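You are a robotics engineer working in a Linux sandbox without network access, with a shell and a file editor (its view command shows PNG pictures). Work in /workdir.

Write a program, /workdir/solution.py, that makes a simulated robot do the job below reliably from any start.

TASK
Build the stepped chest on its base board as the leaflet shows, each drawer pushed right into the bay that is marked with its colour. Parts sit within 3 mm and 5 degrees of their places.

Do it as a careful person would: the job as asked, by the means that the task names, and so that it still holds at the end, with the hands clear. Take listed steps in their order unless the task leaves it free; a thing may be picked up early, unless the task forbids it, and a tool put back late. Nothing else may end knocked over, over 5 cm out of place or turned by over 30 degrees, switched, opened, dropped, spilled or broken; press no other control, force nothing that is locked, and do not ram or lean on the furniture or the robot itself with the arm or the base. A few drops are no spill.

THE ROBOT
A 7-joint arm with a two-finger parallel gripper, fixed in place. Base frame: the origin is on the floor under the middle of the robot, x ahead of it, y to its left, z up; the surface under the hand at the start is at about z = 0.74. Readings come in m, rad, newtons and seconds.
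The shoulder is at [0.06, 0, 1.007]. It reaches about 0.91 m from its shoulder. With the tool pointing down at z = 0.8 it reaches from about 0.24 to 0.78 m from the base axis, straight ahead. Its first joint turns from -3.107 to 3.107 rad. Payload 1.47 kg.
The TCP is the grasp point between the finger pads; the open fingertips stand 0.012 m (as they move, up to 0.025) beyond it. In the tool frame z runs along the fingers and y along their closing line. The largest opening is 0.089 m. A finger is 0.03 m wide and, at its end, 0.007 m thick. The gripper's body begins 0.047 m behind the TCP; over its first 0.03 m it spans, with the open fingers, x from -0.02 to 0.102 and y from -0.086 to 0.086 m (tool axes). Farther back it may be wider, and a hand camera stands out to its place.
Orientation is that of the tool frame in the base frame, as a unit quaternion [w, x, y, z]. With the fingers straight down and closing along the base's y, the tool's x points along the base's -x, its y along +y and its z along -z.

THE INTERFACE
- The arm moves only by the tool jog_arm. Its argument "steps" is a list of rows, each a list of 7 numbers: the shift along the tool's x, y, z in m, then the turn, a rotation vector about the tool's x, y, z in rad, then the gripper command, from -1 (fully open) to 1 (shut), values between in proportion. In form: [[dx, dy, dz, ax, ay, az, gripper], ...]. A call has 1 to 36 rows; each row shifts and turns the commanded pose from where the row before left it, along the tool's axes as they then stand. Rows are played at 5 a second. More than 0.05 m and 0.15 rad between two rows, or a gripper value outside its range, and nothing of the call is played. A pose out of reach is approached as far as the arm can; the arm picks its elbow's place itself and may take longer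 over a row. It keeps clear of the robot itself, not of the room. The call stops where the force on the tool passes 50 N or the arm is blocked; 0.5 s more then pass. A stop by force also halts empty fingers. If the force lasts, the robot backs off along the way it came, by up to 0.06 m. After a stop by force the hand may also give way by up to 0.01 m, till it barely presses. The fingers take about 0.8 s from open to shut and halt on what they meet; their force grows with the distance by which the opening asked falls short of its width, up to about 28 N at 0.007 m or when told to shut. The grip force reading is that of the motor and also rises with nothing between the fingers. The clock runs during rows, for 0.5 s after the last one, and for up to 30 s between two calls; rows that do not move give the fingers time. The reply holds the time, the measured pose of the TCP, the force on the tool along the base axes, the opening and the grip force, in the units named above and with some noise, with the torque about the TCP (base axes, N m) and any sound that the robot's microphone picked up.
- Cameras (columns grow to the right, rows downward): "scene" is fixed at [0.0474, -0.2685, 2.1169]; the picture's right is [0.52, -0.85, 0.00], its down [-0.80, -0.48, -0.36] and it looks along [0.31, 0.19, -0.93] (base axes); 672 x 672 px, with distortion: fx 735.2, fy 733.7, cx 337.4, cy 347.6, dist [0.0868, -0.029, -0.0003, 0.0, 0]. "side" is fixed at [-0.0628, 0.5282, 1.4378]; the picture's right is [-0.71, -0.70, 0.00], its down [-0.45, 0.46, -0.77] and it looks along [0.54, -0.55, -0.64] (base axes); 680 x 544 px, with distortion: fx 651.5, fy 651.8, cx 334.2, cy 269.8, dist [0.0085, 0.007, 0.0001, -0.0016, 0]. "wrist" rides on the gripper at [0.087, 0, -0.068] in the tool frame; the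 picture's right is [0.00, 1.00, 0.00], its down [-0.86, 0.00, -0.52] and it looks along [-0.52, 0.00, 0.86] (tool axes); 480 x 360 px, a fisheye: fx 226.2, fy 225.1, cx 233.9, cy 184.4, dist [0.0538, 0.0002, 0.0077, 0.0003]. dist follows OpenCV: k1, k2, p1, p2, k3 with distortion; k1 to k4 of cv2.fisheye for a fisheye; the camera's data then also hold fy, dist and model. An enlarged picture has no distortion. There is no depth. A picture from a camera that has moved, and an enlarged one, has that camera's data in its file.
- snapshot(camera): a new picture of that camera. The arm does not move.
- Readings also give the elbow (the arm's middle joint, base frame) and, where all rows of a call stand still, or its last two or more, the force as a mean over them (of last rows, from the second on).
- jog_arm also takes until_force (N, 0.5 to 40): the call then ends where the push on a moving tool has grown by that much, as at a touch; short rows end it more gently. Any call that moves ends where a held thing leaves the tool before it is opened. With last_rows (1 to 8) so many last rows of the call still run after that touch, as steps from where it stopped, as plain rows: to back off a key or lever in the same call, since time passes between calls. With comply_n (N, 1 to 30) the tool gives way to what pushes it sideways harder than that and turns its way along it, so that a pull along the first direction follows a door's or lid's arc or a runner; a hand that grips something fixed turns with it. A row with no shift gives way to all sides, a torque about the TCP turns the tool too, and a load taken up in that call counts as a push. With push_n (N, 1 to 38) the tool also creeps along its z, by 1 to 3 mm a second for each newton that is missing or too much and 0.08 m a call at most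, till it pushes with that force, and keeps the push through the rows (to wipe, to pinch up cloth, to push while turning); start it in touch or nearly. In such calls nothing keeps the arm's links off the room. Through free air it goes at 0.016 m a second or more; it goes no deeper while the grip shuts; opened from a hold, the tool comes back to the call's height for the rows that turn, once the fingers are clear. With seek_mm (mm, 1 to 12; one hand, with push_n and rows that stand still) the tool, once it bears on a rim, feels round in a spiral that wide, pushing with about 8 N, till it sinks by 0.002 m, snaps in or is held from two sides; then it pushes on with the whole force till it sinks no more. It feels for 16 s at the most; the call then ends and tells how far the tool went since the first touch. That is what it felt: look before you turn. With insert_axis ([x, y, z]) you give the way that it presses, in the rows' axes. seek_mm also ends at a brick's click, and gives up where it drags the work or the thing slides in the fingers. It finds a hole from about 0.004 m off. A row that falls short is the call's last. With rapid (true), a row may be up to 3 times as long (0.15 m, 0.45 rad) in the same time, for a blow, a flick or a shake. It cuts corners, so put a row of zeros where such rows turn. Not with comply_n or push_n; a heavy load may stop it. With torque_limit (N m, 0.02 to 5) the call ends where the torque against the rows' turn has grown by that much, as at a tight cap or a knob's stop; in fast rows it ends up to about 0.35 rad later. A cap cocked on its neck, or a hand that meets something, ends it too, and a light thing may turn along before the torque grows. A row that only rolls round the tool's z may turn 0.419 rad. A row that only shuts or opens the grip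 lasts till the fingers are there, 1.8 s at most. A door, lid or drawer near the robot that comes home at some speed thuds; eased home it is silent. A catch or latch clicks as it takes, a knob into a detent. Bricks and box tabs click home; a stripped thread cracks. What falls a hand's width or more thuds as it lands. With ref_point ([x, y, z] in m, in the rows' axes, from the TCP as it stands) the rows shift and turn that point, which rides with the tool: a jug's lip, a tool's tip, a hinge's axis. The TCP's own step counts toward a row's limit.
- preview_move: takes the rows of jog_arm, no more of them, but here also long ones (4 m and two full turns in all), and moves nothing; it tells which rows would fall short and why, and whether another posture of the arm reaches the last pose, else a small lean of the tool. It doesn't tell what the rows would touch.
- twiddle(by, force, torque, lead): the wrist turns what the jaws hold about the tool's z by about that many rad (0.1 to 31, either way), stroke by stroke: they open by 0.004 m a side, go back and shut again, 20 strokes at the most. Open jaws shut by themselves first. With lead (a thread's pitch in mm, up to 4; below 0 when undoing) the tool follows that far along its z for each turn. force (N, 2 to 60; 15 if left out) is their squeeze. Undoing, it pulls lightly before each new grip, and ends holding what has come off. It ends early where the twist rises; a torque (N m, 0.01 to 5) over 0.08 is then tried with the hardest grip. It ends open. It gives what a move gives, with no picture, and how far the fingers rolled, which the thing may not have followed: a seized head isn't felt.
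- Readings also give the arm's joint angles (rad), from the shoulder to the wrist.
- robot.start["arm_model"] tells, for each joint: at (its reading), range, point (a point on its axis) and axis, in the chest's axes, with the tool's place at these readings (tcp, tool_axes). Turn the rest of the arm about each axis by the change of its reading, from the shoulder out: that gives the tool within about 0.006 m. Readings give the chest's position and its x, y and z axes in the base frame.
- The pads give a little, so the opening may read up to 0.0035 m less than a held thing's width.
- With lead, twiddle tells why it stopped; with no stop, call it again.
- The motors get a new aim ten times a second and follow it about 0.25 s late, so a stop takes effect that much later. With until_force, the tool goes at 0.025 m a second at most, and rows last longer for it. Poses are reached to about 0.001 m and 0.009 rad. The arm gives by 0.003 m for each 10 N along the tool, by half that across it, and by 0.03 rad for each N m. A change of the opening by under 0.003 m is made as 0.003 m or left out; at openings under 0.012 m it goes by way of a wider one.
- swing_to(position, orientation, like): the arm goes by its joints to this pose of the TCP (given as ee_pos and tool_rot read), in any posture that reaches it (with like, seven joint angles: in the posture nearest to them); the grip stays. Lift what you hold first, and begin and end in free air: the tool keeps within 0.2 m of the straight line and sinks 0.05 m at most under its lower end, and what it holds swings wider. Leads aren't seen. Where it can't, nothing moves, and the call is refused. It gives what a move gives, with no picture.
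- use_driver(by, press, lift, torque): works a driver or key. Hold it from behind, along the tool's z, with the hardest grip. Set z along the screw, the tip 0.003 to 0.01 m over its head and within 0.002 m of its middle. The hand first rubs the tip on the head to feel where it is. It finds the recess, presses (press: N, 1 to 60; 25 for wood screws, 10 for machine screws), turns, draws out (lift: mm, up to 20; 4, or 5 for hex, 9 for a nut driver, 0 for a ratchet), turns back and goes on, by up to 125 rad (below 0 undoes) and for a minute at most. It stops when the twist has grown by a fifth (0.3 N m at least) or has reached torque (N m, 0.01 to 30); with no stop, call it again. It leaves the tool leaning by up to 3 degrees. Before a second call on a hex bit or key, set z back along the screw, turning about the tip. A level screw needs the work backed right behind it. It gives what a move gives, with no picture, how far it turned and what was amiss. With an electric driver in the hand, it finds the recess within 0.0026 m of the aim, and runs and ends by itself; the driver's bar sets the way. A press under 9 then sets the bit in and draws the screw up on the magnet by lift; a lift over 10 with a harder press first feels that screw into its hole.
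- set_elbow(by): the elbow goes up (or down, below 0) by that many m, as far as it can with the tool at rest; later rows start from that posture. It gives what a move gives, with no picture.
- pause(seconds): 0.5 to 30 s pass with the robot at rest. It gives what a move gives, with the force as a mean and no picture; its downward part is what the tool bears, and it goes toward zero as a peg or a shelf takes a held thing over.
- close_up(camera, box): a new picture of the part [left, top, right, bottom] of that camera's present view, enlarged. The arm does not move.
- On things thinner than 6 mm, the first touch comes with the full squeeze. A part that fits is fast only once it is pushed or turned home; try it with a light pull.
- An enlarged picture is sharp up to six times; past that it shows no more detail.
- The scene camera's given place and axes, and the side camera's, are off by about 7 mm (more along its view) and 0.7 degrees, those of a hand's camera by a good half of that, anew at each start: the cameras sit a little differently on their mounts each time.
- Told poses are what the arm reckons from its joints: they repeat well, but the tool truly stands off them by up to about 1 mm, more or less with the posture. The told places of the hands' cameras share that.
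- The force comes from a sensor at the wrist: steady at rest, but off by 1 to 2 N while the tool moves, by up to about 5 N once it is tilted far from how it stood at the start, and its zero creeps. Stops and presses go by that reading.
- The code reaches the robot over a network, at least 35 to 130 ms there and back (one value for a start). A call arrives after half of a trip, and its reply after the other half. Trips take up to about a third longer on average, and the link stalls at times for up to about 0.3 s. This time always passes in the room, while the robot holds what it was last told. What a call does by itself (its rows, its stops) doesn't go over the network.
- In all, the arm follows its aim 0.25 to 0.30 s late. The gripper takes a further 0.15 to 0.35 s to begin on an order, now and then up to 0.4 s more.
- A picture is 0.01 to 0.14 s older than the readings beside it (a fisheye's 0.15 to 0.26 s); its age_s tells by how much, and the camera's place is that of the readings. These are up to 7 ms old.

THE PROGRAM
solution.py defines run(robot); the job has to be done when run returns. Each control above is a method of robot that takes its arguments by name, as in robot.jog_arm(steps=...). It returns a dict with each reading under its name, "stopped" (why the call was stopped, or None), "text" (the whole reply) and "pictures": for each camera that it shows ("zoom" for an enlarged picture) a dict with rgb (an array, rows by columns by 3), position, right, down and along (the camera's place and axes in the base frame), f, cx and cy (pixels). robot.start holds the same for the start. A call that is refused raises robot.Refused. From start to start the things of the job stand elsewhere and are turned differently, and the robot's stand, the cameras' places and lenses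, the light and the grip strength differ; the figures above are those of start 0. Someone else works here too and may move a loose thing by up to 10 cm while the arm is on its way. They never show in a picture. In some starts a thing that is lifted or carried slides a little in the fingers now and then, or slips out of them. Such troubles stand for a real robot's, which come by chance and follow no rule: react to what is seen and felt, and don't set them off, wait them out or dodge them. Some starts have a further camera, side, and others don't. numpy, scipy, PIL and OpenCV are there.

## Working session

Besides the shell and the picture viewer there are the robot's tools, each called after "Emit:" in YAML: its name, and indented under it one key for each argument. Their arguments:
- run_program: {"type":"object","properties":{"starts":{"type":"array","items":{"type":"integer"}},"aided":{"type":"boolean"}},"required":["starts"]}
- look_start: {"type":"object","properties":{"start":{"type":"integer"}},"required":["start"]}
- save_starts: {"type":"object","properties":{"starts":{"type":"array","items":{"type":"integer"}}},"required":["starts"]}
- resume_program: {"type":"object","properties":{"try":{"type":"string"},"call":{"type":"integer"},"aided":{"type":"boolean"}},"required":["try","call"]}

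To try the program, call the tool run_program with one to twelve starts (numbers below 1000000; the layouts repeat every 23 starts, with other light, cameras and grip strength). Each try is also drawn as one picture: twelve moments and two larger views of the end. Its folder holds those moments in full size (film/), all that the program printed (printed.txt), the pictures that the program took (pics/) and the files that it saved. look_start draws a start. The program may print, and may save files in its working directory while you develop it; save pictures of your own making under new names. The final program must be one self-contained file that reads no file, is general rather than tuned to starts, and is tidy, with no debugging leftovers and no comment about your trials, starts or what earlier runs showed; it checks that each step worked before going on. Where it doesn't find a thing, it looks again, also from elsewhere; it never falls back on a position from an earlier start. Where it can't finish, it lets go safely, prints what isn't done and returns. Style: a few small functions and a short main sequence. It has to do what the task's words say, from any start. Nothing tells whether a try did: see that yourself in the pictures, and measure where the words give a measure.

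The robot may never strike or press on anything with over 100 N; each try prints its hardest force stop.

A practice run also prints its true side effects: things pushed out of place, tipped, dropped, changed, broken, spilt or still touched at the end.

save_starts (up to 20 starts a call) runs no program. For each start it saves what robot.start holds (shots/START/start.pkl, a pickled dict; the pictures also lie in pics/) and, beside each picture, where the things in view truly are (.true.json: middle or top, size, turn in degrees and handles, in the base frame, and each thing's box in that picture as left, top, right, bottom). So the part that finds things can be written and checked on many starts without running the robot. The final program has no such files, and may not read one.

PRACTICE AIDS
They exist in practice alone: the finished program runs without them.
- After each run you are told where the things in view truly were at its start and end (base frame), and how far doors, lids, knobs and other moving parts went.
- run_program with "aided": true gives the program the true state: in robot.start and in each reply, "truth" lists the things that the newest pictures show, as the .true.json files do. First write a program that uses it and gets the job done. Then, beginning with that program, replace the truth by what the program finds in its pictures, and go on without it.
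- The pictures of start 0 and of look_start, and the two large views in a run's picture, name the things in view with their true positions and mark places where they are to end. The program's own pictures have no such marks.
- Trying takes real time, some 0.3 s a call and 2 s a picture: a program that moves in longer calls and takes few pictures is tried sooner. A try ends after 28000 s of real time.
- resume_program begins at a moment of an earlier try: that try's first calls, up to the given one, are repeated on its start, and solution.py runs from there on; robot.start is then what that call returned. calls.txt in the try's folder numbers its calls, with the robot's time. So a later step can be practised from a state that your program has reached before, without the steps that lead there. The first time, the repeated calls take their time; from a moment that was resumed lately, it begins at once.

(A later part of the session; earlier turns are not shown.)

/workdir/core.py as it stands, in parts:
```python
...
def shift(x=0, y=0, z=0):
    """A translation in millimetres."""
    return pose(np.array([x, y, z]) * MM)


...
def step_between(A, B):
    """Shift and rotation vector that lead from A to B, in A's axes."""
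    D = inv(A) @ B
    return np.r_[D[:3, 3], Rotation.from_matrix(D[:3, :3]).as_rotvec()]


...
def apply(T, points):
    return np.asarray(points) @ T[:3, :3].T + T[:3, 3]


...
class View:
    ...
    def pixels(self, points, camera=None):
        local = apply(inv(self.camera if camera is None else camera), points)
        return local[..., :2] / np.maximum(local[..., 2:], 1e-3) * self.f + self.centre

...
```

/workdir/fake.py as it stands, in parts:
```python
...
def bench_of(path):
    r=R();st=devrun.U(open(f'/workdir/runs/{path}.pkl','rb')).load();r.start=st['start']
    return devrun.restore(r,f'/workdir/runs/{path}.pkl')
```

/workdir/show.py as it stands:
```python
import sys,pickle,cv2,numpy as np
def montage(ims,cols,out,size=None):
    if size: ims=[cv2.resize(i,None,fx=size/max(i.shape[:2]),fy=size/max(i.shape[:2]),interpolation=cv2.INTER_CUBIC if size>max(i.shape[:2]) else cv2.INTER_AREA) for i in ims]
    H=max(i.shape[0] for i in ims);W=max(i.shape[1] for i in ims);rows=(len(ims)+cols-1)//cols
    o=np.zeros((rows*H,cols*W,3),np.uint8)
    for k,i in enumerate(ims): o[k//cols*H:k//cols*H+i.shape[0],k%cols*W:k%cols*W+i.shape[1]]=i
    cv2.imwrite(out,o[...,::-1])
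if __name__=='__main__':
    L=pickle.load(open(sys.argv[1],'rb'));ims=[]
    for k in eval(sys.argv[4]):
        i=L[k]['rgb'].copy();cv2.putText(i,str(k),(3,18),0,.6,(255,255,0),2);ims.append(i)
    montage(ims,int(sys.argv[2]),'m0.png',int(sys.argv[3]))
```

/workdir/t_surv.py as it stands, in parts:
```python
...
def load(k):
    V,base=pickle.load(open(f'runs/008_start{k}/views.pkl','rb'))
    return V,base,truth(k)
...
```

```bash
cd /workdir && cat hunt.py; cat lg2.py fake.py devrun.py
```

```text
from contextlib import suppress
from scipy.ndimage import distance_transform_edt
from vision import *


# ---------------------------------------------------------------- finding a part that lies anyhow

def direction_map(view, segments, thickness):
    """A picture that holds each segment's direction along it."""
    directions = np.zeros(view.rgb.shape[:2] + (2,), np.float32)
    for a, b in np.clip(segments, -3000, 3000):
        cv2.line(directions, np.int32(a * 16), np.int32(b * 16), unit(b - a).tolist(), thickness, shift=4)
    return directions


def share_along(view, directions, segments):
    """How much of each segment runs along those of the map."""
    spots = np.rint(np.linspace(segments[:, 0], segments[:, 1], 7, axis=1)[:, 1:-1]).astype(int)
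    shown = view.inside(spots)
    along = directions[spots[..., 1] * shown, spots[..., 0] * shown] * unit(segments[:, 1:] - segments[:, :1])
    return (abs(along.sum(-1)) > 0.995).mean(1)


def straight_edges(view, expected):
    """Base-frame rays through the ends of the picture's straight edges, other than the expected ones; a map of all."""
    detector = cv2.createLineSegmentDetector(quant=1.2)
    found = [detector.detect(np.uint8(view.smooth[..., channel] * 16))[0] for channel in (0, 1)]
    ends = np.concatenate([np.zeros((0, 1, 4))] + [lines for lines in found if lines is not None]).reshape(-1, 2, 2)
    ends = ends[np.linalg.norm(ends[:, 0] - ends[:, 1], axis=1) > 10]
    new = ends[share_along(view, direction_map(view, view.pixels(expected), 3), ends) < 0.7]
    rays = np.dstack([(new - view.centre) / view.f, np.ones(new.shape[:2])]) @ view.camera[:3, :3].T
    return rays, direction_map(view, ends, 2)


def depth_in(points, solids):
    """How deep (mm) each point lies in the solids; below 0 outside them."""
    middles, axes, halves = boxes(solids)
    local = np.einsum("bij,...bj->...bi", axes, points[..., None, :] - middles)
    return (halves - abs(local)).min(-1).max(-1) / MM


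def lines_in_space(views, floor, known, expected):
    """Straight edges that the pictures agree on and that do not lie on the known solids, the longest first."""
    edges, found = [(view, *straight_edges(view, expected)) for view in views], []
    for view, own, _ in edges:
        others = [entry for entry in edges if entry[0] is not view]
        normals = [unit(np.cross(rays[:, 0], rays[:, 1])) for _, rays, _ in others]
        offsets = [normal @ (other.camera - view.camera)[:3, 3] for normal, (other, _, _) in zip(normals, others)]
        depths = (np.concatenate(offsets) / (own @ np.concatenate(normals).T + 1e-12)).swapaxes(1, 2)
        heights = view.camera[2, 3] + own[:, None, :, 2] * depths - floor
        segment, partner = np.nonzero(((heights > -4 * MM) & (heights < 200 * MM)).all(-1))
        lines = view.camera[:3, 3] + own[segment] * depths[segment, partner, :, None]
        scores = sum(share_along(other, directions, other.pixels(lines)) for other, _, directions in others)
        for k in np.unique(segment[scores > 0.6 * len(others)]):
            mine = np.nonzero(segment == k)[0]
            best = mine[scores[mine] > scores[mine].max() - 0.1]
            found.append(lines[best[np.argsort(lines[best, :, 2].sum(1))[len(best) // 2]]])
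    lines = np.reshape(sorted(found, key=lambda line: -np.linalg.norm(line[1] - line[0])), (-1, 2, 3))
    inner = np.linspace(lines[:, 0], lines[:, 1], 5, axis=1)[:, 1:-1]
    kept, covered = [], depth_in(inner, known).min(1) > -2
    for k, (a, b) in enumerate(lines):
        if not covered[k]:
            kept.append(k)
            foot = a + np.clip((inner - a) @ (b - a) / ((b - a) @ (b - a)), 0, 1)[..., None] * (b - a)
            covered |= np.linalg.norm(inner - foot, axis=-1).max(1) < 2.5 * MM
    return lines[kept]


def corners_of(lines):
    """For each two lines that meet at right angles: a frame along them, and how far each runs both ways (m)."""
    way = unit(lines[:, 1] - lines[:, 0])
    i, j = np.nonzero(abs(way @ way.T) < 0.15)
    z = unit(np.cross(way[i], way[j]))
    axes = np.stack([way[i], np.cross(z, way[i]), z], -1)
    first, second = (lines[i] - lines[i, :1]) @ axes, (lines[j] - lines[i, :1]) @ axes
    origin = second.mean(1) * [1, 0, 0.5]
    frames = np.tile(np.eye(4), (len(i), 1, 1))
    frames[:, :3, :3], frames[:, :3, 3] = axes, lines[i, 0] + (axes @ origin[..., None])[..., 0]
    runs = np.c_[first[..., 0] - origin[:, :1], second[..., 1]] * [-1, 1, -1, 1]
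    meet = (runs.min(1) > -20 * MM) & (abs(origin[:, 2]) < 2.5 * MM)
    return frames[meet], runs[meet]


def frames_along(lines):
    """For each line a frame at its middle with x along it, and its length."""
    run = lines[:, 1] - lines[:, 0]
    x, y = unit(run), unit(np.cross(run, [0.36, 0.48, 0.8]))
    frames = np.tile(np.eye(4), (len(lines), 1, 1))
    frames[:, :3] = np.stack([x, y, np.cross(x, y), lines.mean(1)], -1)
    return frames, np.linalg.norm(run, axis=1)


def matching_poses(lines, edges):
    """Poses that lay a corner of the edges on a corner of the lines, or an edge on a line as long as itself."""
    both_ways = np.concatenate([edges, edges[:, ::-1]])
    (seen, seen_runs), (own, runs) = corners_of(lines), corners_of(both_ways)
    i, j = np.nonzero((seen_runs[:, None] < runs + 5 * MM).all(-1))
    poses = [seen[i] @ np.linalg.inv(own[j])]
    (seen, seen_lengths), (own, lengths) = frames_along(lines), frames_along(both_ways)
    i, j = np.nonzero((abs(seen_lengths[:, None] - lengths) < 5 * MM) & (lengths > 25 * MM))
    return np.concatenate(poses + [seen[i] @ turn(roll) @ np.linalg.inv(own[j]) for roll in np.arange(0, 2 * np.pi, 0.2)])


def pose_guesses(lines, shape, count):
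    """Distinct poses that lay the shape's edges on much of these lines, each with the length that it explains."""
    edges = shape.edges[np.linalg.norm(shape.edges[:, 1] - shape.edges[:, 0], axis=1) > 6 * MM]
    poses, size, low = matching_poses(lines, edges), np.ptp(shape.corners, axis=0), shape.corners.min(0) - 6 * MM
    free = np.ones(np.int32(size / MM + 13), bool)
    free[tuple(np.int32((np.linspace(edges[:, 0], edges[:, 1], 200) - low) / MM).reshape(-1, 3).T)] = False
    nearness = np.maximum(0, 1 - distance_transform_edt(free) / 4)
    points, lengths = np.linspace(lines[:, 0], lines[:, 1], 5)[1:-1].reshape(-1, 3), frames_along(lines)[1]
    scores = np.zeros(len(poses) + 1)
    for some in np.array_split(np.arange(len(poses)), len(poses) // 1000 + 1):
        cells = np.clip(np.int32(((points - poses[some, None, :3, 3]) @ poses[some, :3, :3] - low) / MM), 0, np.array(free.shape) - 1)
        scores[some] = lengths @ nearness[tuple(cells.T)].reshape(3, len(lines), len(some)).min(0)
    axes, guesses = poses[:, :3, :3], []
    outlines = np.c_[poses[:, :3] @ [*shape.middle, 1], (axes * size @ axes.swapaxes(1, 2)).reshape(-1, 9) / 2]
    while len(guesses) < count and scores.max() > 0:
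        k = scores.argmax()
        guesses.append((scores[k], poses[k]))
        scores[:-1][abs(outlines - outlines[k]).max(1) < 6 * MM] = 0
    return guesses


def best_fit(views, shape, guesses, known, reaches):
    """Of the weighted guesses the one that the pictures bear out best, fitted, and its support.
    It counts against a pose that it floats or sinks into something."""
    best, obstacles = (0, None, 0), boxes(known)
    for weight, T in guesses:
        T, support = refine(views, shape, T, (4, 4, 4, 80, 80, 80), reaches, known, shape.middle)
        floating, sunk = gap(boxes([(T, shape.blocks)]), obstacles), -gap(boxes([(T, shape.core)]), obstacles)
        support -= max(0, floating - 3) / 25 + max(0, sunk - 0.5) / 12
        DEBUG.append((weight, support, (floating, sunk), T))  # DEBUG
        if weight * support > best[0]:
            best = weight * support, T, support
    return best[1:]
DEBUG=[]  # DEBUG


def look_around(arm, eye, point, extent):
    """Pictures of the space within extent (mm) of a point, from above and from four sides."""
    slants = [(turn(aside, ahead) @ hand(0, -0.3), 0.3) for aside, ahead in ((0, 0.1), (0.45, 0.1), (0, 0.5), (-0.45, 0.1))]
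    views = []
    for attitude, angle in slants + [(hand(np.pi), 0.5)]:
        T = eye.viewpoint(point, 0.38, turn(z=np.arctan2(point[1], point[0])) @ attitude, angle)
        with suppress(Trouble):
            arm.travel(pose([*arm.overhead(T)[:2, 3], 1.07], T[:3, :3]))
            views.append(eye.look(point + box_corners(np.outer(extent, (-1, 1))) * MM, 0))
    return views
# python3 lg2.py run cols size ids : overlay of the best-supported fit of each view
import sys,devrun
from t_surv import *
L,V,X=devrun.load(sys.argv[1]);ims=[];size=int(sys.argv[3])
for i in eval(sys.argv[4]):
    ls=[l for l in L if i in l['ids']];v=V[i];z=size/480
    im=cv2.resize(v.rgb,None,fx=z,fy=z,interpolation=cv2.INTER_CUBIC)
    l=max(ls,key=lambda l:l['sup']);bl=l['k'].get('blockers',l['a'][2] if len(l['a'])>2 else ())
    pts,px,run,_=edge_points(v,l['shape'],l['T'],bl)
    for p in (px+.5)*z-.5: cv2.circle(im,tuple((p*16).astype(int)),12,(0,255,255),-1,cv2.LINE_AA,4)
    print(i,l['who'],round(l['sup'],2),step_between(ls[0]['T0'],l['T'])*1e3)
    cv2.putText(im,str(i),(3,18),0,.6,(255,255,0),2);ims.append(im)
montage(ims,int(sys.argv[2]),'m0.png')
import pickle,devrun
from skills import *
class R:
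    Refused=Exception;n=0
def bench_of(path):
    r=R();st=devrun.U(open(f'/workdir/runs/{path}.pkl','rb')).load();r.start=st['start']
    return devrun.restore(r,f'/workdir/runs/{path}.pkl')
"""development hooks: logs every fit with its pictures"""
import sys,pickle,copy,traceback,time
sys.path.insert(0,'/workdir')
import numpy as np
import core,vision
np.set_printoptions(suppress=True,precision=1,linewidth=200)
LOG=[];VIEWS=[];EXTRA=[]
_refine=vision.refine
def refine(views,shape,T,*a,**k):
    o=_refine(views,shape,T,*a,**k)
    if len(views)<=2 or 'examine' in [f.name for f in traceback.extract_stack(limit=3)]:
        ids=[]
        for v in views:
            if not any(v is w for w in VIEWS): VIEWS.append(v)
            ids.append([v is w for w in VIEWS].index(True))
        LOG.append(dict(who=sys._getframe(1).f_code.co_name,ids=ids,shape=shape,T0=T,T=o[0],sup=o[1],a=a,k=k))
    return o
vision.refine=refine
def bare(v):
    w=copy.copy(v);w.smooth=None;w.eye=copy.copy(v.eye);w.eye.arm=None;w.eye.lens=None;return w
def dump():
    P(open('log.pkl','wb')).dump((LOG,[bare(v) for v in VIEWS],[(n,p,[bare(v) for v in vs],s) for n,p,vs,s in EXTRA]))
def load(run):
    import glob,cv2
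    L,V,X=U(open(glob.glob(f'/workdir/runs/{run}/log.pkl')[0],'rb')).load()
    for v in V+[v for x in X or [] for v in x[2]]: v.smooth=cv2.GaussianBlur(np.sqrt(v.rgb.astype(np.float32)),(0,0),0.7)
    return L,V,X
class Counting:
    def __init__(s,robot,n=0):
        global CALLS;CALLS=open('trace.txt','w');s.__dict__.update(r=robot,n=n,start=robot.start,Refused=robot.Refused)
    def __getattr__(s,k):
        f=getattr(s.r,k)
        def g(*a,**kw):
            s.n+=1;r=f(*a,**kw)
            if 'ee_pos' in r and k!='close_up':
                who=[x.name for x in traceback.extract_stack()[-7:-1] if x.name not in('<genexpr>','move','go','g')][-3:]
                CALLS.write(f"{s.n} {k} {'/'.join(who)} p{(np.array(r['ee_pos'])*1e3).round(1)} q{' '.join(f'{x:.2f}' for x in r['joint angles'])} w{r['grip_width']*1e3:.1f} F{np.round(r['force'],1)} {r['stopped'] or ''} {r.get('sound','') or ''}\n");CALLS.flush()
            elif k=='preview_move' and 'fall short' in r['text']: CALLS.write(f"{s.n} {r['text'][:200]}\n")
            return r
        return g
def shapes():
    v=vision
    return [v.BASE,*v.UPRIGHTS.values(),*v.PANELS.values(),v.CREST,v.NARROW_TOP,v.WIDE_TOP,v.SHELF,v.DRAWER,v.UPRIGHT_RACK,v.PANEL_RACK,v.TABLE,v.LEAFLET,v.UNDERLAY,v.TOP_RAILS,v.SHELF_RAILS]
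class P(pickle.Pickler):
    def persistent_id(s,o):
        for i,x in enumerate(shapes()):
            if o is x: return i
class U(pickle.Unpickler):
    def persistent_load(s,i): return shapes()[i]
def save(bench,tag):
    import skills
    a=bench.arm
    st=dict(error=bench.eye.error,grip=a.grip,aim=a.aim,holding=a.holding,wanted=[skills.PLAN.index(p) for p in bench.wanted],start=dict(a.robot.start),
        extra={k:v for k,v in bench.__dict__.items() if k not in('arm','eye','wanted')})
    st['start']['pictures']={'wrist':st['start']['pictures']['wrist']}
    P(open(f'cp{tag}.pkl','wb')).dump(st)
def restore(robot,path):
    import skills
    st=U(open(path,'rb')).load();now=robot.start;robot.start=st['start']
    b=skills.Bench.__new__(skills.Bench);b.arm=core.Arm(robot);b.eye=core.Eye(b.arm)
    b.arm.read(now,False);b.arm.aim=st['aim'];b.arm.grip=st['grip'];b.arm.holding=st['holding'];b.eye.error=st['error']
    b.wanted=[skills.PLAN[i] for i in st['wanted']]
    b.failed=[];b.__dict__.update(st['extra']);return b
def drops(bench,table):
    """practice only: opens the fingers part of the way through a carry; table = {part index: share} or a probability"""
    import handling
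    rng=np.random.default_rng(int(abs(bench.chest[0,3])*1e7))
    if not isinstance(table,dict): table={k:rng.uniform(0,1) for k in range(20) if rng.uniform()<table}
    arm=bench.arm;go=arm.go
    def dropping(*path,**kw):
        k=len(bench.built)
        if sys._getframe(1).f_code.co_name=='carry' and k in table:
            go(*path[:1+int(table.pop(k)*(len(path)-1))],rest=0)
            arm.set_opening(arm.opening+10);arm.set_opening(0)
            raise core.Trouble('DROPPED')
        return go(*path,**kw)
    arm.go=dropping
```

```bash
cd /workdir && cat runs/033_start27/dbg.txt | cut -c1-900; echo; cat runs/033_start29/dbg.txt | cut -c1-700
```

```text
  rack 0.93 0.98 0.84 0.93  rack 0.96 0.93 0.52 0.78  lacks [] spots 22
cp0@46
tall end  0.78 c20h0 held 0.77 SLID 0.94 [ 0.6 -0.2 -0.5 -5.7 -6.5 -2.6] held 0.92 left 13.6 [-0. -0. -0.] held 0.89 held 0.89 left 13.8 [-0. -0. -0.] held 0.89 held 0.86 ok 0.98 0.7  cp1@85 v23
tall inne 0.70 
!! tall inner upright: it slipped out of the fingers @93 w0.0 [-213.  139.  168.] hunt0 0.90 exam 0.86 0.51 0.56 0.50 0.85 0.86 [-226.   68.   47.] [-0.0, 0.94, -0.35] 
  restage w9 lean 0.80 1.13 to [-212.  138.   61.] [-0.  0.  1.] @126 tall inne 0.92 c23h20long held 0.94 held 0.95 left 18.8 [-1. -1. -2.] held 0.94 held 0.91 left 18.9 [-1. -1. -1.] held 0.94 held 0.93 left 18.9 [-1. -1. -1.] held 0.92 held 0.92 left 19.0 [-1. -1. -1.] held 0.95 held 0.95 left 18.8 [-1. -1. -1.] held 0.94 held 0.96 left 19.0 [-1. -1. -1.] 
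!! tall inner upright: it did not go in @203 w8.8 [-221.   87.   91.] c6h0 held 0.93 held 0.97 exam 0.93 0.59 0.50 0.54 0.69 0.71 [-141.  151.   55.] [0.0, 0.0, 1.0] tall inne 0.76 c22h0 held 0.89 held 0.92 ok 0.89 0.5  cp2@266 v60
medium up 0.85 c27h40 held 0.72 SLID 0.86 [-0.5  0.7 -0.   8.5  3.4 -0.2] held 0.85 ok 0.87 1.4  cp3@290 v65
short upr 0.92 c24h40 held 0.87 SLID 0.96 [-0.1  1.1 -0.8  3.1 -0.5 -2.3] held 0.88 ok 0.88 1.3  cp4@312 v70
tall back 0.87 c24h60 held 0.71 SLID 0.97 [ 0.8 -0.5 -4.9 -2.2 -8.6  1.1] held 0.96 left 127.3 [-0.  1.  1.] held 0.93 held 0.96 left 127.3 [-0.  0.  1.] held 0.90 held 0.70 SLID 0.94 [ 0.8  1.1 -3.8  8.7 -6.4  0.3] again held 0.94 left 126.7 [0. 1. 0.] held 0.88 held 0.96 left 127.3 [-0.  1.  1.] held 0.77 SLID 0.93 [ -0.3  -0.9  -0.  -10.    1.8   1.8] held 0.93 left 127.3 [0. 1. 1.] held 0.96 held 0.96 left 127.3 [-0.  1.  1.] 
!! tall back panel: it did not go in @383 w4.1 [-53.  82. 282.] carry high held 0.78 SLID 0.87 [-0.2 -0.3 -0.1 -0.1  0.1 11.1] held 0.78 SLID 0.86 [  24.9   -1.5   -4.   -15.1 -204.9  -21.4] again held 0.69 SLID 0.77 [ 0.2 -1.1 -0.2 -8.9 -2.3  5. ] again held 0.74 SLID 0.84 [  16.9   -1.     0.8   -7.3 -108.   -11.2] again left 20.9 [0. 1. 1.] held 0.73 SLID 0.79 [  8.5  -0.4   1.3  -2.9 -62.4  -3.9] 
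!! tall back panel: the arm did not arrive (out of reach) @419 w4.1 [326. 101. 170.] carry high held 0.47 SLID 0.73 [  21.3    4.9   -3.4   38.4 -181.8  -14.7] held 0.54 SLID 0.68 [-10.3   3.2   3.3  28.6  92.2   8.2] SLID 0.80 [-69.5   2.5  28.4  38.3 542.2  38.4] again held 0.63 SLID 0.95 [ 10.8  -0.7   3.9  -3.8 -52.   -9. ] again held 0.89 exam 0.44 0.45 0.45 0.44 0.48 0.41 [343. -89.  46.] [0.07, -0.01, 1.0] hunt1 0.91 exam 0.96 0.88 0.89 0.95 0.96 0.96 [348. -90.  45.] [0.0, 0.0, 1.0] tall back 0.99 c30h20 held 0.95 held 0.96 ok 0.71 0.2  cp5@523 v116
medium ba 0.07 
!! medium back panel: it is not where it was @528 w16.0 [251. 104. 128.] follow 0.91 [-8.9  6.6] follow 0.55 [ -7.9 -11.4] follow 0.57 [-9.7 22.5] follow 0.53 [ -6.8 -32.3] medium ba 0.59 c21h0 held 0.96 held 0.94 ok 0.70 1.0  cp6@583 v122
short bac 0.81 
!! short back panel: it slipped out of the fingers @592 w0.0 [385.  96.  81.] hunt3 0.70 exam 0.70 0.74 0.75 0.70 0.54 0.84 [381.  96.  18.] [0.01, 0.0, 1.0] short bac 0.83 c22h0 held 0.81 SLID 0.98 [ 2.6 -0.4 -0.7 -4.7  4.8  1.6] held 0.97 ok 0.78 1.1  cp7@649 v133
narrow to 1.00 c21h80 held 0.89 held 0.93 ok 1.00 0.9  cp8@682 v138
narrow to 1.00 c22h100 held 0.97 held 0.96 ok 1.00 0.7  cp9@719 v143
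wide top  1.00 c27h0 held 0.99 held 0.99 ok 1.00 1.0  cp10@742 v148
shelf boa 1.00 c17h0 held 0.86 SLID 1.00 [  0.3  -0.2   0.1   5.6   3.5 -16.6] held 0.99 push 0.5 ok 1.00 0.4  cp11@768 v153
shelf boa 0.95 c15h0 held 1.00 held 1.00 push 0.4 ok 0.87 0.4  cp12@796 v158
shelf boa 0.95 c24h0 held 0.98 held 1.00 push 0.6 ok 0.98 0.3  cp13@826 v163
left bay  0.83 c22h20 held 0.92 held 0.97 push -0.2 ok 0.96 0.9 [ 2. 16. 36.] cp14@854 v168
left bay  0.86 c15h0 held 0.92 held 0.96 push 1.0 ok 0.79 0.7 [ 1. 17. 37.] cp15@881 v173
left bay  0.91 c30h20 held 0.94 held 0.91 push 1.2 ok 0.81 0.2 [ 2. 18. 39.] cp16@915 v178
middle ba 0.91 c16h0 held 0.91 held 0.92 push -0.5 ok 0.76 0.8 [21.  4. 29.] cp17@942 v183
middle ba 0.88 c23h20 held 0.89 held 0.89 SLID 0.95 [-0.2  1.1 -0.3 13.6  2.3 -5.8] again held 0.92 push 1.1 ok 1.00 0.2 [22.  5. 31.] cp18@972 v189
right bay 0.88 c13h0 held 0.95 held 0.99 push -0.7 ok 0.98 1.1 [49. 42. 12.] cp19@1000 v194
crest str 0.88 c35h0 held 0.93 held 0.95 ok 0.82 1.0  cp20@1022 v199
cpu 134

  rack 0.91 0.93 0.86 0.93  rack 0.93 0.74 0.51 0.82  lacks [] spots 22
cp0@45
tall end  0.84 c23h0 held 0.59 SLID 0.88 [-0.2  0.4 -5.9 -0.2  6.1 -1.7] held 0.93 ok 0.91 1.2  cp1@70 v17
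tall inne 0.88 c19h20 held 0.81 held 0.85 SLID 0.91 [-0.   0.1 -0.2 -0.3  0.8  0.4] ok 0.87 1.0  cp2@95 v22
medium up 0.81 c29h40 held 0.80 SLID 0.92 [-0.1 -0.   0.2 -2.2 11.4  0.1] held 0.88 ok 0.85 1.0  cp3@117 v27
short upr 0.78 c27h40 held 0.89 held 0.83 ok 0.88 0.9  cp4@138 v32
tall back 0.72 c23h60 held 0.87 held 0.87 ok 0.87 1.9  cp5@165 v37
medium ba 0.87 c20h0 held 0.71 SLID 0.85 [  9.3   0.   -2.4  -3.5 -67.5  -9.8] held 0.72 SLID 0.89 [-8.1  0.4 -2.5  6.2 56.2 17.9] again held 0.87 left 129.5 [ 0. -0.  0.] held 0.90 held 0.86 left 3.5 ok 0.90 0.6  cp6@201 v46
short bac 0.81 c20h0 held 0.91 held 0.90 ok 0.64 0.5  cp7@223 v51
narrow to 1.00 c29h20 held 0.94 held 0.99 ok 1.00 1.2  cp8@252 v56
narrow to 1.00 c24h100 held 0.49 SLID 1.00 [ 0.4  0.2 -2.8 60.7 -0.2 -7.8] held 1.00 ok 1.00 1.5  cp9@279 v61
wide top  1.00 c30h0 held 0.43 SLID 0.97 [  0.4   0.7  -3.8 100.5  -0.6   2. ] held 0.98 ok 0.99 0.9  cp10@303 v66
shelf boa 0.90 c21h0 held 0.97 held 0.98 left 57.3 [ 0.  0. -0.] held 0.81 SLID 0.98 [ 0.1  0.1  0.3 12.7  2.9  0.8] held 0.98 push 1.1 ok 0.79 0.1  cp11@349 v74
shelf boa 0.90 c20h0 held 0.98 held 0.99 left 57.7 [ 0. -0. -0.] held 0.80 SLID 0.98 [ 0.2  0.7 -0.  11.8  1.7  6.3] held 0.99 push 0.3 ok 0.80 0.4  cp12@383 v82
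shelf boa 0.95 c17h0 held 0.98 held 0.98 left 58.0 [ 0.  0. -0.] held 0.98 held 0.98 push 0.2 ok 0.96 0.3  cp13@424 v90
left bay  0.80 c21h20 held 0.97 held 0.99 push 0.4 [-1. -0.  0.] ok 0.83 0.2 [ 4. 15. 35.] cp14@452 v95
left bay  0.84 c29h20 held 0.78 SLID 0.94 [ 0.6  1.4 -0.1 19.3  1.4  7.8] held 0.90 push 1.3 ok 0.87 1.1 [ 2. 16. 37.] cp15@479 v100

  restage w47 lean 0.00 0.00 to [ 145. -154.    0.] [-0.  0.  1.] @479 left bay  0.04 
!! left bay drawer: it is not where it was @484 w58.4 [ 115. -123.   63.] gone left bay drawer hunt0 0.94 exam 0.94 0.39 0.81 0.41 0.94 0.95 [ 217. -149.    1.] [0.0, 0.01, 1.0] left bay  0.99 c20h40 held 0.87 SLID 0.95 [ 0.5  2.1 -0.2 12.5  2.5  1.2] held 0.86 push 1.8 ok 0.74 0.6 [ 3. 19. 41.] cp16@544 v111
middle ba 0.84 c18h0 held 0.83 SLID 0.95 [ 0.6  1.5 -0.2 20.5 -0.9  3.1] held 0.95 push 0.3 ok 0.82 0.3 [24.  6. 30.] cp17@574 v116
middle ba 0.83 c25h0 held 0.99 held 0.90 push 0.8 ok 0.91 0.2 [25.  7. 32.] cp18@604 v121
right bay 0.86 c14h0 
!! right bay drawer: it slipped out of the fingers @615 w36.0 [ 195. -102.   46.] hunt1 0.98 exam 0.93 0.42 0.70 0.49 0.93 0.92 [176. -67.  -0.] [-0.01, 0.01, 1.0] right bay 0.99 c10h0 held 0.93 held 0.99 push -0.2 [ 0. -0. -1.] ok 0.93 0.4 [52. 45. 14.] cp19@674 v132
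crest str 0.77 c34h0 held 0.87 held 0.86 SLID 0.92 [ -0.5  -0.7   0.4   3.3  -6.6 -33.4] again held 0.94 left 9.4 [ 1. -0.  0.] held 0.88 SLID 0.93 [ -0.1  -0.6   0.1 -27.8   0.2  -0.5] held 0.83 SLID 0.93 [-0.2  0.3  0.1 12.8  1.4 -5.4] left 9.6 [ 1.  0. -0.] held 0.94 held 0.85 left 9.5 [1. 0. 0.] held 0.93 held 0.85 SLID 0.92 [ -0.7  -0.    0.3  -2.2   5.  -10.5] left 9.6 [1. 0. 0.] held 0.94 held 0.87 SLID 0.95 [-0.2  0.4  0.1 14.4  2.7 -4.5] left 9.6 [ 0.  0. -0.] held 0.94 held 0.89 SLID 0.95 [-0.3  0.1  0.1  2.   1.1 -8.4] left 9.8 [ 1. -0.  0.] 
!! crest strip: it did not go in @752 w6.0 [-61.  58. 191.] c8h0 held 0.94 held 0.90 exam 0.62 0.64 0.64 0.61 0.92 0.35 [-100.  152.   -2.] [-0.01, 0.0, 1.0] crest str 0.89 c11h60 held 0.75 SLID 0.86 [  1.4   1.3   2.1   5.5  -4.8 -31.3] held 0.89 left 12.6 [1. 0. 0.] held 0.91 held 0.80 SLID 0.88 [-1.8  0.1 -2.9 -3.5 -1.2  2.4] again held 0.85 left 2.0 ok 0.82 0.9  cp20@812 v168
cpu 108
```

```bash
cd /workdir && sed -n '/^32[0-9] /p;/^33[0-9] /p;/^34[0-9] /p' runs/033_start27/trace.txt | cut -c1-190; echo; sed -n '/^31[5-9] /p;/^32[0-9] /p;/^33[0-9] /p;/^34[0-5] /p' runs/033_start29/trace.txt | cut -c1-190
```

```text
320 jog_arm take/grip/dropping p[ 668.3 -301.2  917.6] q-0.67 0.87 0.42 0.96 -0.33 1.37 1.26 w4.1 F[ 0.   0.5 -0.1]  
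322 jog_arm insert/carry/dropping p[ 646.8   74.5 1029.9] q-0.29 0.47 0.59 1.31 -0.26 1.44 1.85 w4.1 F[-0.1  0.5  0. ]  
325 jog_arm fit_panel/insert/dropping p[ 602.7   74.8 1033.4] q-0.42 0.29 0.66 1.55 -0.18 1.36 1.83 w4.1 F[0.4 0.6 0.2]  
326 jog_arm insert/line_up/settle p[ 602.2   74.9 1025.1] q-0.42 0.29 0.66 1.57 -0.18 1.34 1.83 w4.1 F[0.  0.7 0.3]  
327 jog_arm line_up/settle/dropping p[ 602.1   74.8 1025. ] q-0.43 0.28 0.66 1.58 -0.17 1.33 1.82 w4.1 F[0.1 0.5 0.1]  
328 jog_arm line_up/settle/dropping p[ 602.1   74.8 1025.1] q-0.43 0.28 0.66 1.58 -0.17 1.33 1.82 w4.1 F[0.  0.7 0.1]  
329 jog_arm line_up/settle/dropping p[ 602.8   73.7 1025. ] q-0.42 0.29 0.65 1.57 -0.18 1.34 1.83 w4.1 F[-0.1  0.8  0. ]  
330 jog_arm line_up/settle/dropping p[ 602.2   74.6 1025. ] q-0.42 0.29 0.65 1.57 -0.18 1.34 1.83 w4.1 F[0.  0.7 0.2]  
331 jog_arm line_up/settle/dropping p[ 603.1   75.1 1025. ] q-0.42 0.29 0.65 1.57 -0.18 1.34 1.84 w4.1 F[-0.1  0.6  0.2]  
333 jog_arm insert/press/glide p[ 603.7   75.4 1022.7] q-0.41 0.29 0.65 1.57 -0.17 1.33 1.83 w4.1 F[-0.2  0.7  0.6] stopped in row 6: the force on the tool changed by as much as was asked; t
334 jog_arm fit_panel/insert/glide p[ 604.1   75.4 1031. ] q-0.41 0.29 0.65 1.55 -0.17 1.35 1.83 w4.1 F[-0.1  0.6  0. ]  
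335 jog_arm fit_panel/insert/dropping p[ 648.    74.4 1037.1] q-0.31 0.48 0.61 1.29 -0.27 1.46 1.85 w4.1 F[-0.1  0.6  0. ]  
338 jog_arm fit_panel/insert/dropping p[ 602.2   74.5 1032.7] q-0.41 0.27 0.63 1.57 -0.16 1.34 1.82 w4.1 F[ 0.   1.1 -0.1]  
339 jog_arm insert/line_up/settle p[ 602.3   74.7 1025.3] q-0.40 0.28 0.63 1.58 -0.16 1.32 1.82 w4.1 F[-0.1  0.7  0.1]  
341 jog_arm insert/press/glide p[ 603.2   75.3 1022.7] q-0.40 0.28 0.63 1.59 -0.16 1.31 1.82 w4.1 F[-0.1  0.5  0.8] stopped in row 6: the force on the tool changed by as much as was asked; t
342 jog_arm fit_panel/insert/glide p[ 603.2   75.3 1030.8] q-0.40 0.28 0.63 1.57 -0.16 1.33 1.82 w4.1 F[0.1 0.7 0. ]  
343 jog_arm fit_panel/insert/dropping p[ 647.1   73.7 1036.2] q-0.30 0.46 0.59 1.31 -0.25 1.43 1.85 w4.1 F[-0.1  0.8 -0.1]  
346 jog_arm fit_panel/insert/dropping p[ 602.4   73.4 1032.9] q-0.39 0.27 0.61 1.57 -0.16 1.34 1.81 w4.1 F[ 0.2  0.8 -0.1]  
347 jog_arm insert/line_up/settle p[ 602.4   73.8 1026.6] q-0.38 0.27 0.61 1.59 -0.16 1.32 1.81 w4.1 F[-0.1  0.6  0.8] stopped in row 3: the force on the tool changed by as much as was asked
349 jog_arm insert/line_up/settle p[ 602.6   73.6 1028.4] q-0.39 0.27 0.61 1.58 -0.15 1.33 1.81 w4.1 F[0.  0.8 0.1]  

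317 jog_arm fit_shelf/insert/dropping p[426.4  27.9 810.6] q0.14 -0.14 -0.08 2.82 -0.14 0.21 -2.95 w52.8 F[ 0.1 -0.2 -0.2]  
318 jog_arm insert/line_up/settle p[434.5  27.6 813.1] q0.15 -0.12 -0.09 2.79 -0.13 0.22 -2.96 w52.8 F[0.2 0.  0. ]  
319 jog_arm line_up/settle/dropping p[434.5  27.7 812.1] q0.15 -0.12 -0.09 2.79 -0.13 0.21 -2.96 w52.8 F[ 0.3  0.1 -0.1]  
320 jog_arm line_up/settle/dropping p[434.3  27.6 811. ] q0.15 -0.11 -0.09 2.79 -0.13 0.21 -2.96 w52.8 F[ 0.3  0.1 -0.1]  
321 jog_arm line_up/settle/dropping p[433.7  28.6 812.8] q0.16 -0.12 -0.10 2.79 -0.09 0.23 -3.00 w52.8 F[ 0.2  0.  -0.2]  
322 jog_arm line_up/settle/dropping p[434.1  27.9 811.8] q0.16 -0.12 -0.10 2.79 -0.10 0.21 -2.99 w52.8 F[ 0.3 -0.1 -0.4]  
324 jog_arm insert/press/glide p[438.8  27.  811.4] q0.16 -0.10 -0.10 2.78 -0.09 0.21 -3.00 w52.8 F[ 0.3  0.  -0.3] stopped in row 6: the force on the tool changed by as much as was asked; t
325 jog_arm fit_shelf/insert/glide p[428.3  27.3 811.9] q0.16 -0.13 -0.10 2.81 -0.10 0.21 -2.98 w52.8 F[0.5 0.  0. ]  
326 jog_arm fit_shelf/insert/dropping p[422.   28.1 812.1] q0.14 -0.15 -0.08 2.83 -0.14 0.21 -2.95 w52.8 F[ 0.4  0.  -0.3]  
329 jog_arm fit_shelf/insert/dropping p[426.3  28.2 813.2] q0.15 -0.14 -0.08 2.81 -0.14 0.23 -2.95 w52.8 F[ 0.2 -0.1 -0.2]  
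330 jog_arm insert/line_up/settle p[434.   28.2 812.5] q0.15 -0.12 -0.09 2.79 -0.13 0.23 -2.96 w52.8 F[ 0.2  0.  -0.2]  
331 jog_arm line_up/settle/dropping p[434.2  27.  812.6] q0.15 -0.12 -0.09 2.79 -0.13 0.23 -2.96 w52.8 F[ 0.3  0.  -0.4]  
332 jog_arm line_up/settle/dropping p[433.6  28.3 811.4] q0.15 -0.11 -0.09 2.79 -0.13 0.23 -2.96 w52.8 F[ 0.3 -0.2 -0.1]  
333 jog_arm line_up/settle/dropping p[434.   28.3 812.5] q0.16 -0.12 -0.10 2.78 -0.10 0.25 -2.98 w52.8 F[ 0.5 -0.2 -0.2]  
334 jog_arm line_up/settle/dropping p[434.3  27.3 813.2] q0.16 -0.12 -0.10 2.78 -0.10 0.25 -2.99 w52.8 F[ 0.4  0.  -0.3]  
335 jog_arm line_up/settle/dropping p[433.7  28.2 813.5] q0.16 -0.12 -0.10 2.78 -0.10 0.25 -2.98 w52.8 F[ 0.6 -0.1 -0.3]  
336 jog_arm line_up/settle/dropping p[433.8  28.3 812.2] q0.15 -0.12 -0.09 2.78 -0.13 0.24 -2.96 w52.8 F[ 0.2 -0.2 -0.3]  
337 jog_arm line_up/settle/dropping p[434.1  27.3 812.2] q0.15 -0.11 -0.09 2.78 -0.13 0.24 -2.96 w52.8 F[ 0.3 -0.3 -0.3]  
338 jog_arm line_up/settle/dropping p[433.9  28.3 813.2] q0.15 -0.12 -0.09 2.78 -0.13 0.25 -2.96 w52.8 F[ 0.4 -0.2 -0.1]  
340 jog_arm insert/press/glide p[440.9  28.1 812.9] q0.15 -0.10 -0.09 2.76 -0.12 0.25 -2.96 w52.8 F[ 0.   0.1 -0.5]  
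341 jog_arm insert/press/glide p[496.4  28.  813.2] q0.16 0.06 -0.09 2.57 -0.06 0.28 -3.02 w52.8 F[ 0.1 -0.2 -0.8]  
342 jog_arm fit_shelf/let_go/set_opening p[496.3  28.  813.2] q0.16 0.06 -0.09 2.57 -0.06 0.28 -3.02 w60.8 F[ 0.2 -0.1  0. ]  
343 jog_arm fit_shelf/let_go/glide p[471.4  27.8 813.2] q0.16 -0.01 -0.09 2.65 -0.09 0.26 -3.00 w60.8 F[ 0.5 -0.3 -0.1]  
344 jog_arm fit_shelf/push_home/dropping p[458.4  27.4 818.5] q0.15 -0.07 -0.09 2.71 -0.09 0.25 -2.99 w60.8 F[0.3 0.  0. ]  
345 jog_arm fit_shelf/push_home/set_opening p[458.6  27.6 818.5] q0.15 -0.07 -0.09 2.71 -0.09 0.25 -2.99 w19.6 F[0.4 0.1 0. ]  
```

```bash
cd /workdir && python3 lg2.py 033_start27 3 520 '[71,72,73,74,75,76]'
```

```text
71 fitted 0.97 [ 0.8 -0.5 -4.9 -2.2 -8.6  1.1]
72 measure_guides 0.95 [-0.8 -0.5  0.2 -0.3  0.7  2.1]
73 fitted 0.96 [-0.1  0.1 -0.   0.4  0.6 -1. ]
74 fitted 0.98 [-0.1 -0.7 -0.1 -6.5  0.8 -4.1]
75 measure_guides 0.94 [-0.8 -0.6  0.2 -0.2  0.6  0.5]
76 fitted 0.96 [-0.1  0.1 -0.   0.6  0.4 -0.7]
```

View /workdir/m0.png

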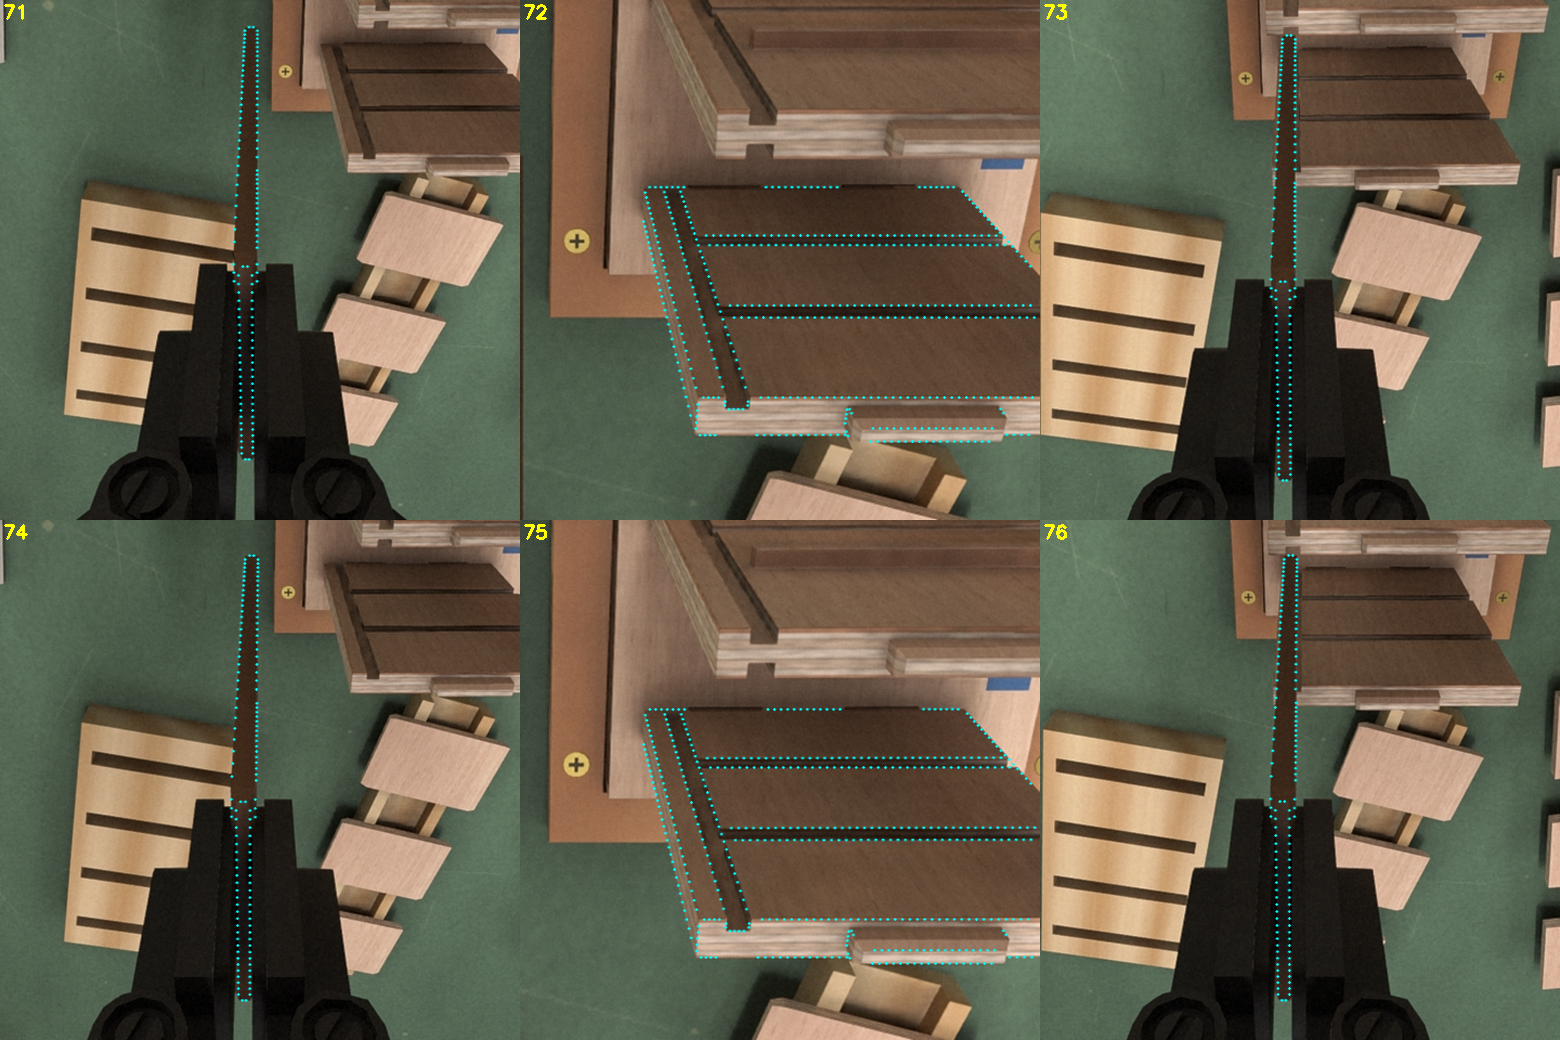

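```bash
cd /workdir && ls runs/033_start27 runs/033_start27/film | head -60; ls runs/033_start27/pics | wc -l; cat runs/033_start27/printed.txt | head; sed -n '/^3[5-9][0-9] /p' runs/033_start27/trace.txt | grep -E 'press|stopped' | cut -c1-150;  sed -n '/^5[01][0-9] /p;/^52[0-3] /p' runs/033_start27/trace.txt | cut -c1-150
```

```text
runs/033_start27:
calls.txt
cp0.pkl
cp1.pkl
cp10.pkl
cp11.pkl
cp12.pkl
cp13.pkl
cp14.pkl
cp15.pkl
cp16.pkl
cp17.pkl
cp18.pkl
cp19.pkl
cp2.pkl
cp20.pkl
cp3.pkl
cp4.pkl
cp5.pkl
cp6.pkl
cp7.pkl
cp8.pkl
cp9.pkl
dbg.txt
film
film.png
log.pkl
pics
printed.txt
solution.py
trace.txt

runs/033_start27/film:
00_0s.png
01_51s.png
02_94s.png
03_150s.png
04_249s.png
05_391s.png
06_541s.png
07_748s.png
08_925s.png
09_1140s.png
10_1332s.png
11_1637s.png
470
built 20 | tall inner upright: it slipped out of the fingers @93 w | tall inner upright: it did not go in @203  | tall back panel: it did not go in @383  | tall back panel: the arm did not arrive (out of reach) @419  | medium back panel: it is not where it was @528  | short back panel: it slipped out of the fingers @592  [] cpu 134
352 jog_arm insert/press/glide p[ 602.2   73.2 1025.9] q-0.39 0.26 0.60 1.59 -0.14 1.32 1.81 w4.1 F[0.1 0.7 0.1] stopped in row 6: the force on the to
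364 jog_arm insert/press/glide p[ 603.4   75.7 1026.5] q-0.36 0.27 0.58 1.58 -0.14 1.32 1.80 w4.1 F[-0.3  0.6  0.7] stopped in row 6: the force on the
373 jog_arm insert/press/glide p[ 602.8   71.9 1026.6] q-0.35 0.25 0.56 1.60 -0.14 1.31 1.80 w4.1 F[0.  0.8 0.8] stopped in row 6: the force on the to
381 jog_arm insert/press/glide p[ 602.2   77.9 1026.6] q-0.33 0.25 0.54 1.61 -0.13 1.29 1.80 w4.1 F[-0.2  0.8  0.8] stopped in row 6: the force on the
501 swing_to grip/travel/swing p[ 475.7 -329.2 1069. ] q-0.69 0.18 0.02 1.52 -0.00 1.44 0.93 w11.9 F[ 0.   0.6 -0.1]  
502 jog_arm grip/travel/dropping p[ 475.1 -328.7  925.4] q-0.67 0.23 0.00 1.87 -0.00 1.03 0.93 w16.0 F[0.1 0.6 0.1]  
504 jog_arm take/grip/dropping p[ 475.7 -329.5  905.7] q-0.67 0.26 0.00 1.89 0.00 0.99 0.94 w16.0 F[0.6 0.7 0.3]  
505 jog_arm fit_panel/take/grip p[ 476.  -328.9  875.1] q-0.67 0.30 -0.00 1.93 0.00 0.91 0.94 w16.0 F[0.1 0.8 0. ]  
506 jog_arm take/grip/set_opening p[ 476.  -328.9  875.2] q-0.67 0.30 -0.00 1.93 0.00 0.91 0.94 w4.1 F[0.1 0.8 0.1]  
507 jog_arm take/grip/dropping p[ 475.7 -329.1  915.8] q-0.66 0.25 -0.01 1.88 0.00 1.01 0.94 w4.1 F[-0.1  0.9 -0.4]  
509 jog_arm insert/carry/dropping p[ 648.4   75.3 1034.2] q-0.02 0.42 0.20 1.29 -0.09 1.43 1.75 w4.1 F[ 0.   0.7 -0.4]  
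512 jog_arm fit_panel/insert/dropping p[ 601.7   76.7 1029.1] q-0.04 0.24 0.21 1.57 -0.05 1.34 1.75 w4.1 F[-0.1  0.4 -0.5]  
513 jog_arm insert/line_up/settle p[ 602.1   77.2 1021.6] q-0.04 0.24 0.21 1.59 -0.05 1.32 1.75 w4.1 F[0.  0.7 0. ]  
514 jog_arm line_up/settle/dropping p[ 602.1   77.2 1021.6] q-0.04 0.24 0.21 1.58 -0.05 1.32 1.75 w4.1 F[ 0.   0.7 -0.2]  
515 jog_arm line_up/settle/dropping p[ 603.5   76.7 1021.5] q-0.04 0.25 0.21 1.58 -0.05 1.32 1.75 w4.1 F[ 0.   0.6 -0.2]  
516 jog_arm line_up/settle/dropping p[ 601.3   77.3 1021.4] q-0.04 0.24 0.21 1.59 -0.05 1.32 1.74 w4.1 F[ 0.1  0.7 -0.3]  
517 jog_arm line_up/settle/dropping p[ 602.6   76.9 1021.2] q-0.04 0.24 0.21 1.58 -0.05 1.32 1.74 w4.1 F[ 0.   0.8 -0.4]  
519 jog_arm insert/press/glide p[ 602.2   76.8 1014.8] q-0.04 0.24 0.21 1.61 -0.05 1.29 1.74 w4.1 F[-0.3  0.6 -0.2]  
520 jog_arm insert/press/glide p[603.8  76.9 893.3] q-0.07 0.34 0.24 1.84 -0.10 0.97 1.77 w4.1 F[-1.1  0.7  4.5]  
521 jog_arm fit_panel/let_go/set_opening p[603.5  76.9 893.3] q-0.07 0.34 0.24 1.84 -0.09 0.97 1.77 w11.9 F[ 0.   0.6 -0.2]  
522 jog_arm fit_panel/let_go/glide p[603.   77.  935.4] q-0.07 0.29 0.24 1.77 -0.08 1.08 1.76 w11.9 F[ 0.   0.6 -0.4]  
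```

```bash
cd /workdir && cat > t29.py <<'E'
import sys,devrun,fake
from t_surv import *
L,V,X=devrun.load('033_start27');b=fake.bench_of('033_start27/cp4')
ims=[]
for i in (73,76,79,83,86,89):
    v=V[i];ls=[l for l in L if i in l['ids']];l=max(ls,key=lambda l:l['sup'])
    T=l['T'];print(i,l['who'],round(l['sup'],2),'panel in chest',step_between(b.chest@shift(-57,37.3,128),T)*1e3)
    p=v.pixels(apply(T,[0.026,0,0]));x,y=int(p[0]),int(p[1])
    pad=cv2.copyMakeBorder(v.rgb,60,60,60,60,0)
    im=cv2.resize(pad[y+60-40:y+60+20,x+60-30:x+60+30],None,fx=8,fy=8,interpolation=cv2.INTER_CUBIC);ims.append(im)
for i in (72,75):
    for l in L:
        if i in l['ids']: print(i,round(l['sup'],2),step_between(l['T0'],l['T'])*1e3, (apply(l['T']@inv(l['T0']),apply(b.chest,[-.057,.0373,.126]))-apply(b.chest,[-.057,.0373,.126]))*1e3)
montage(ims,3,'m0.png')
E
python3 t29.py
```

```text
73 fitted 0.96 panel in chest [-1.4  0.8  0.3 -3.1  2.8 -7.9]
76 fitted 0.96 panel in chest [-1.6  1.   0.9  1.8  4.6 -4.5]
79 fitted 0.95 panel in chest [  5.1   2.2  -0.1   9.2 -24.3  -5.4]
83 fitted 0.96 panel in chest [-2.3  0.7  0.7 -1.6  4.9  7.5]
86 fitted 0.99 panel in chest [-5.2  1.1 -1.7  3.7 44.6  3.3]
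89 fitted 0.96 panel in chest [-3.9  0.7 -0.2  2.2 -0.3 -0.2]
72 0.95 [-0.8 -0.5  0.2 -0.3  0.7  2.1] [-0.4  0.8  0.2]
72 0.86 [-0.7  0.1  0.1 -0.4 -0.3 -0.9] [0.2 0.7 0. ]
75 0.94 [-0.8 -0.6  0.2 -0.2  0.6  0.5] [-0.5  0.8  0.2]
75 0.86 [-0.4  0.1  0.1 -0.2 -1.2  0.3] [0.1 0.6 0. ]
```

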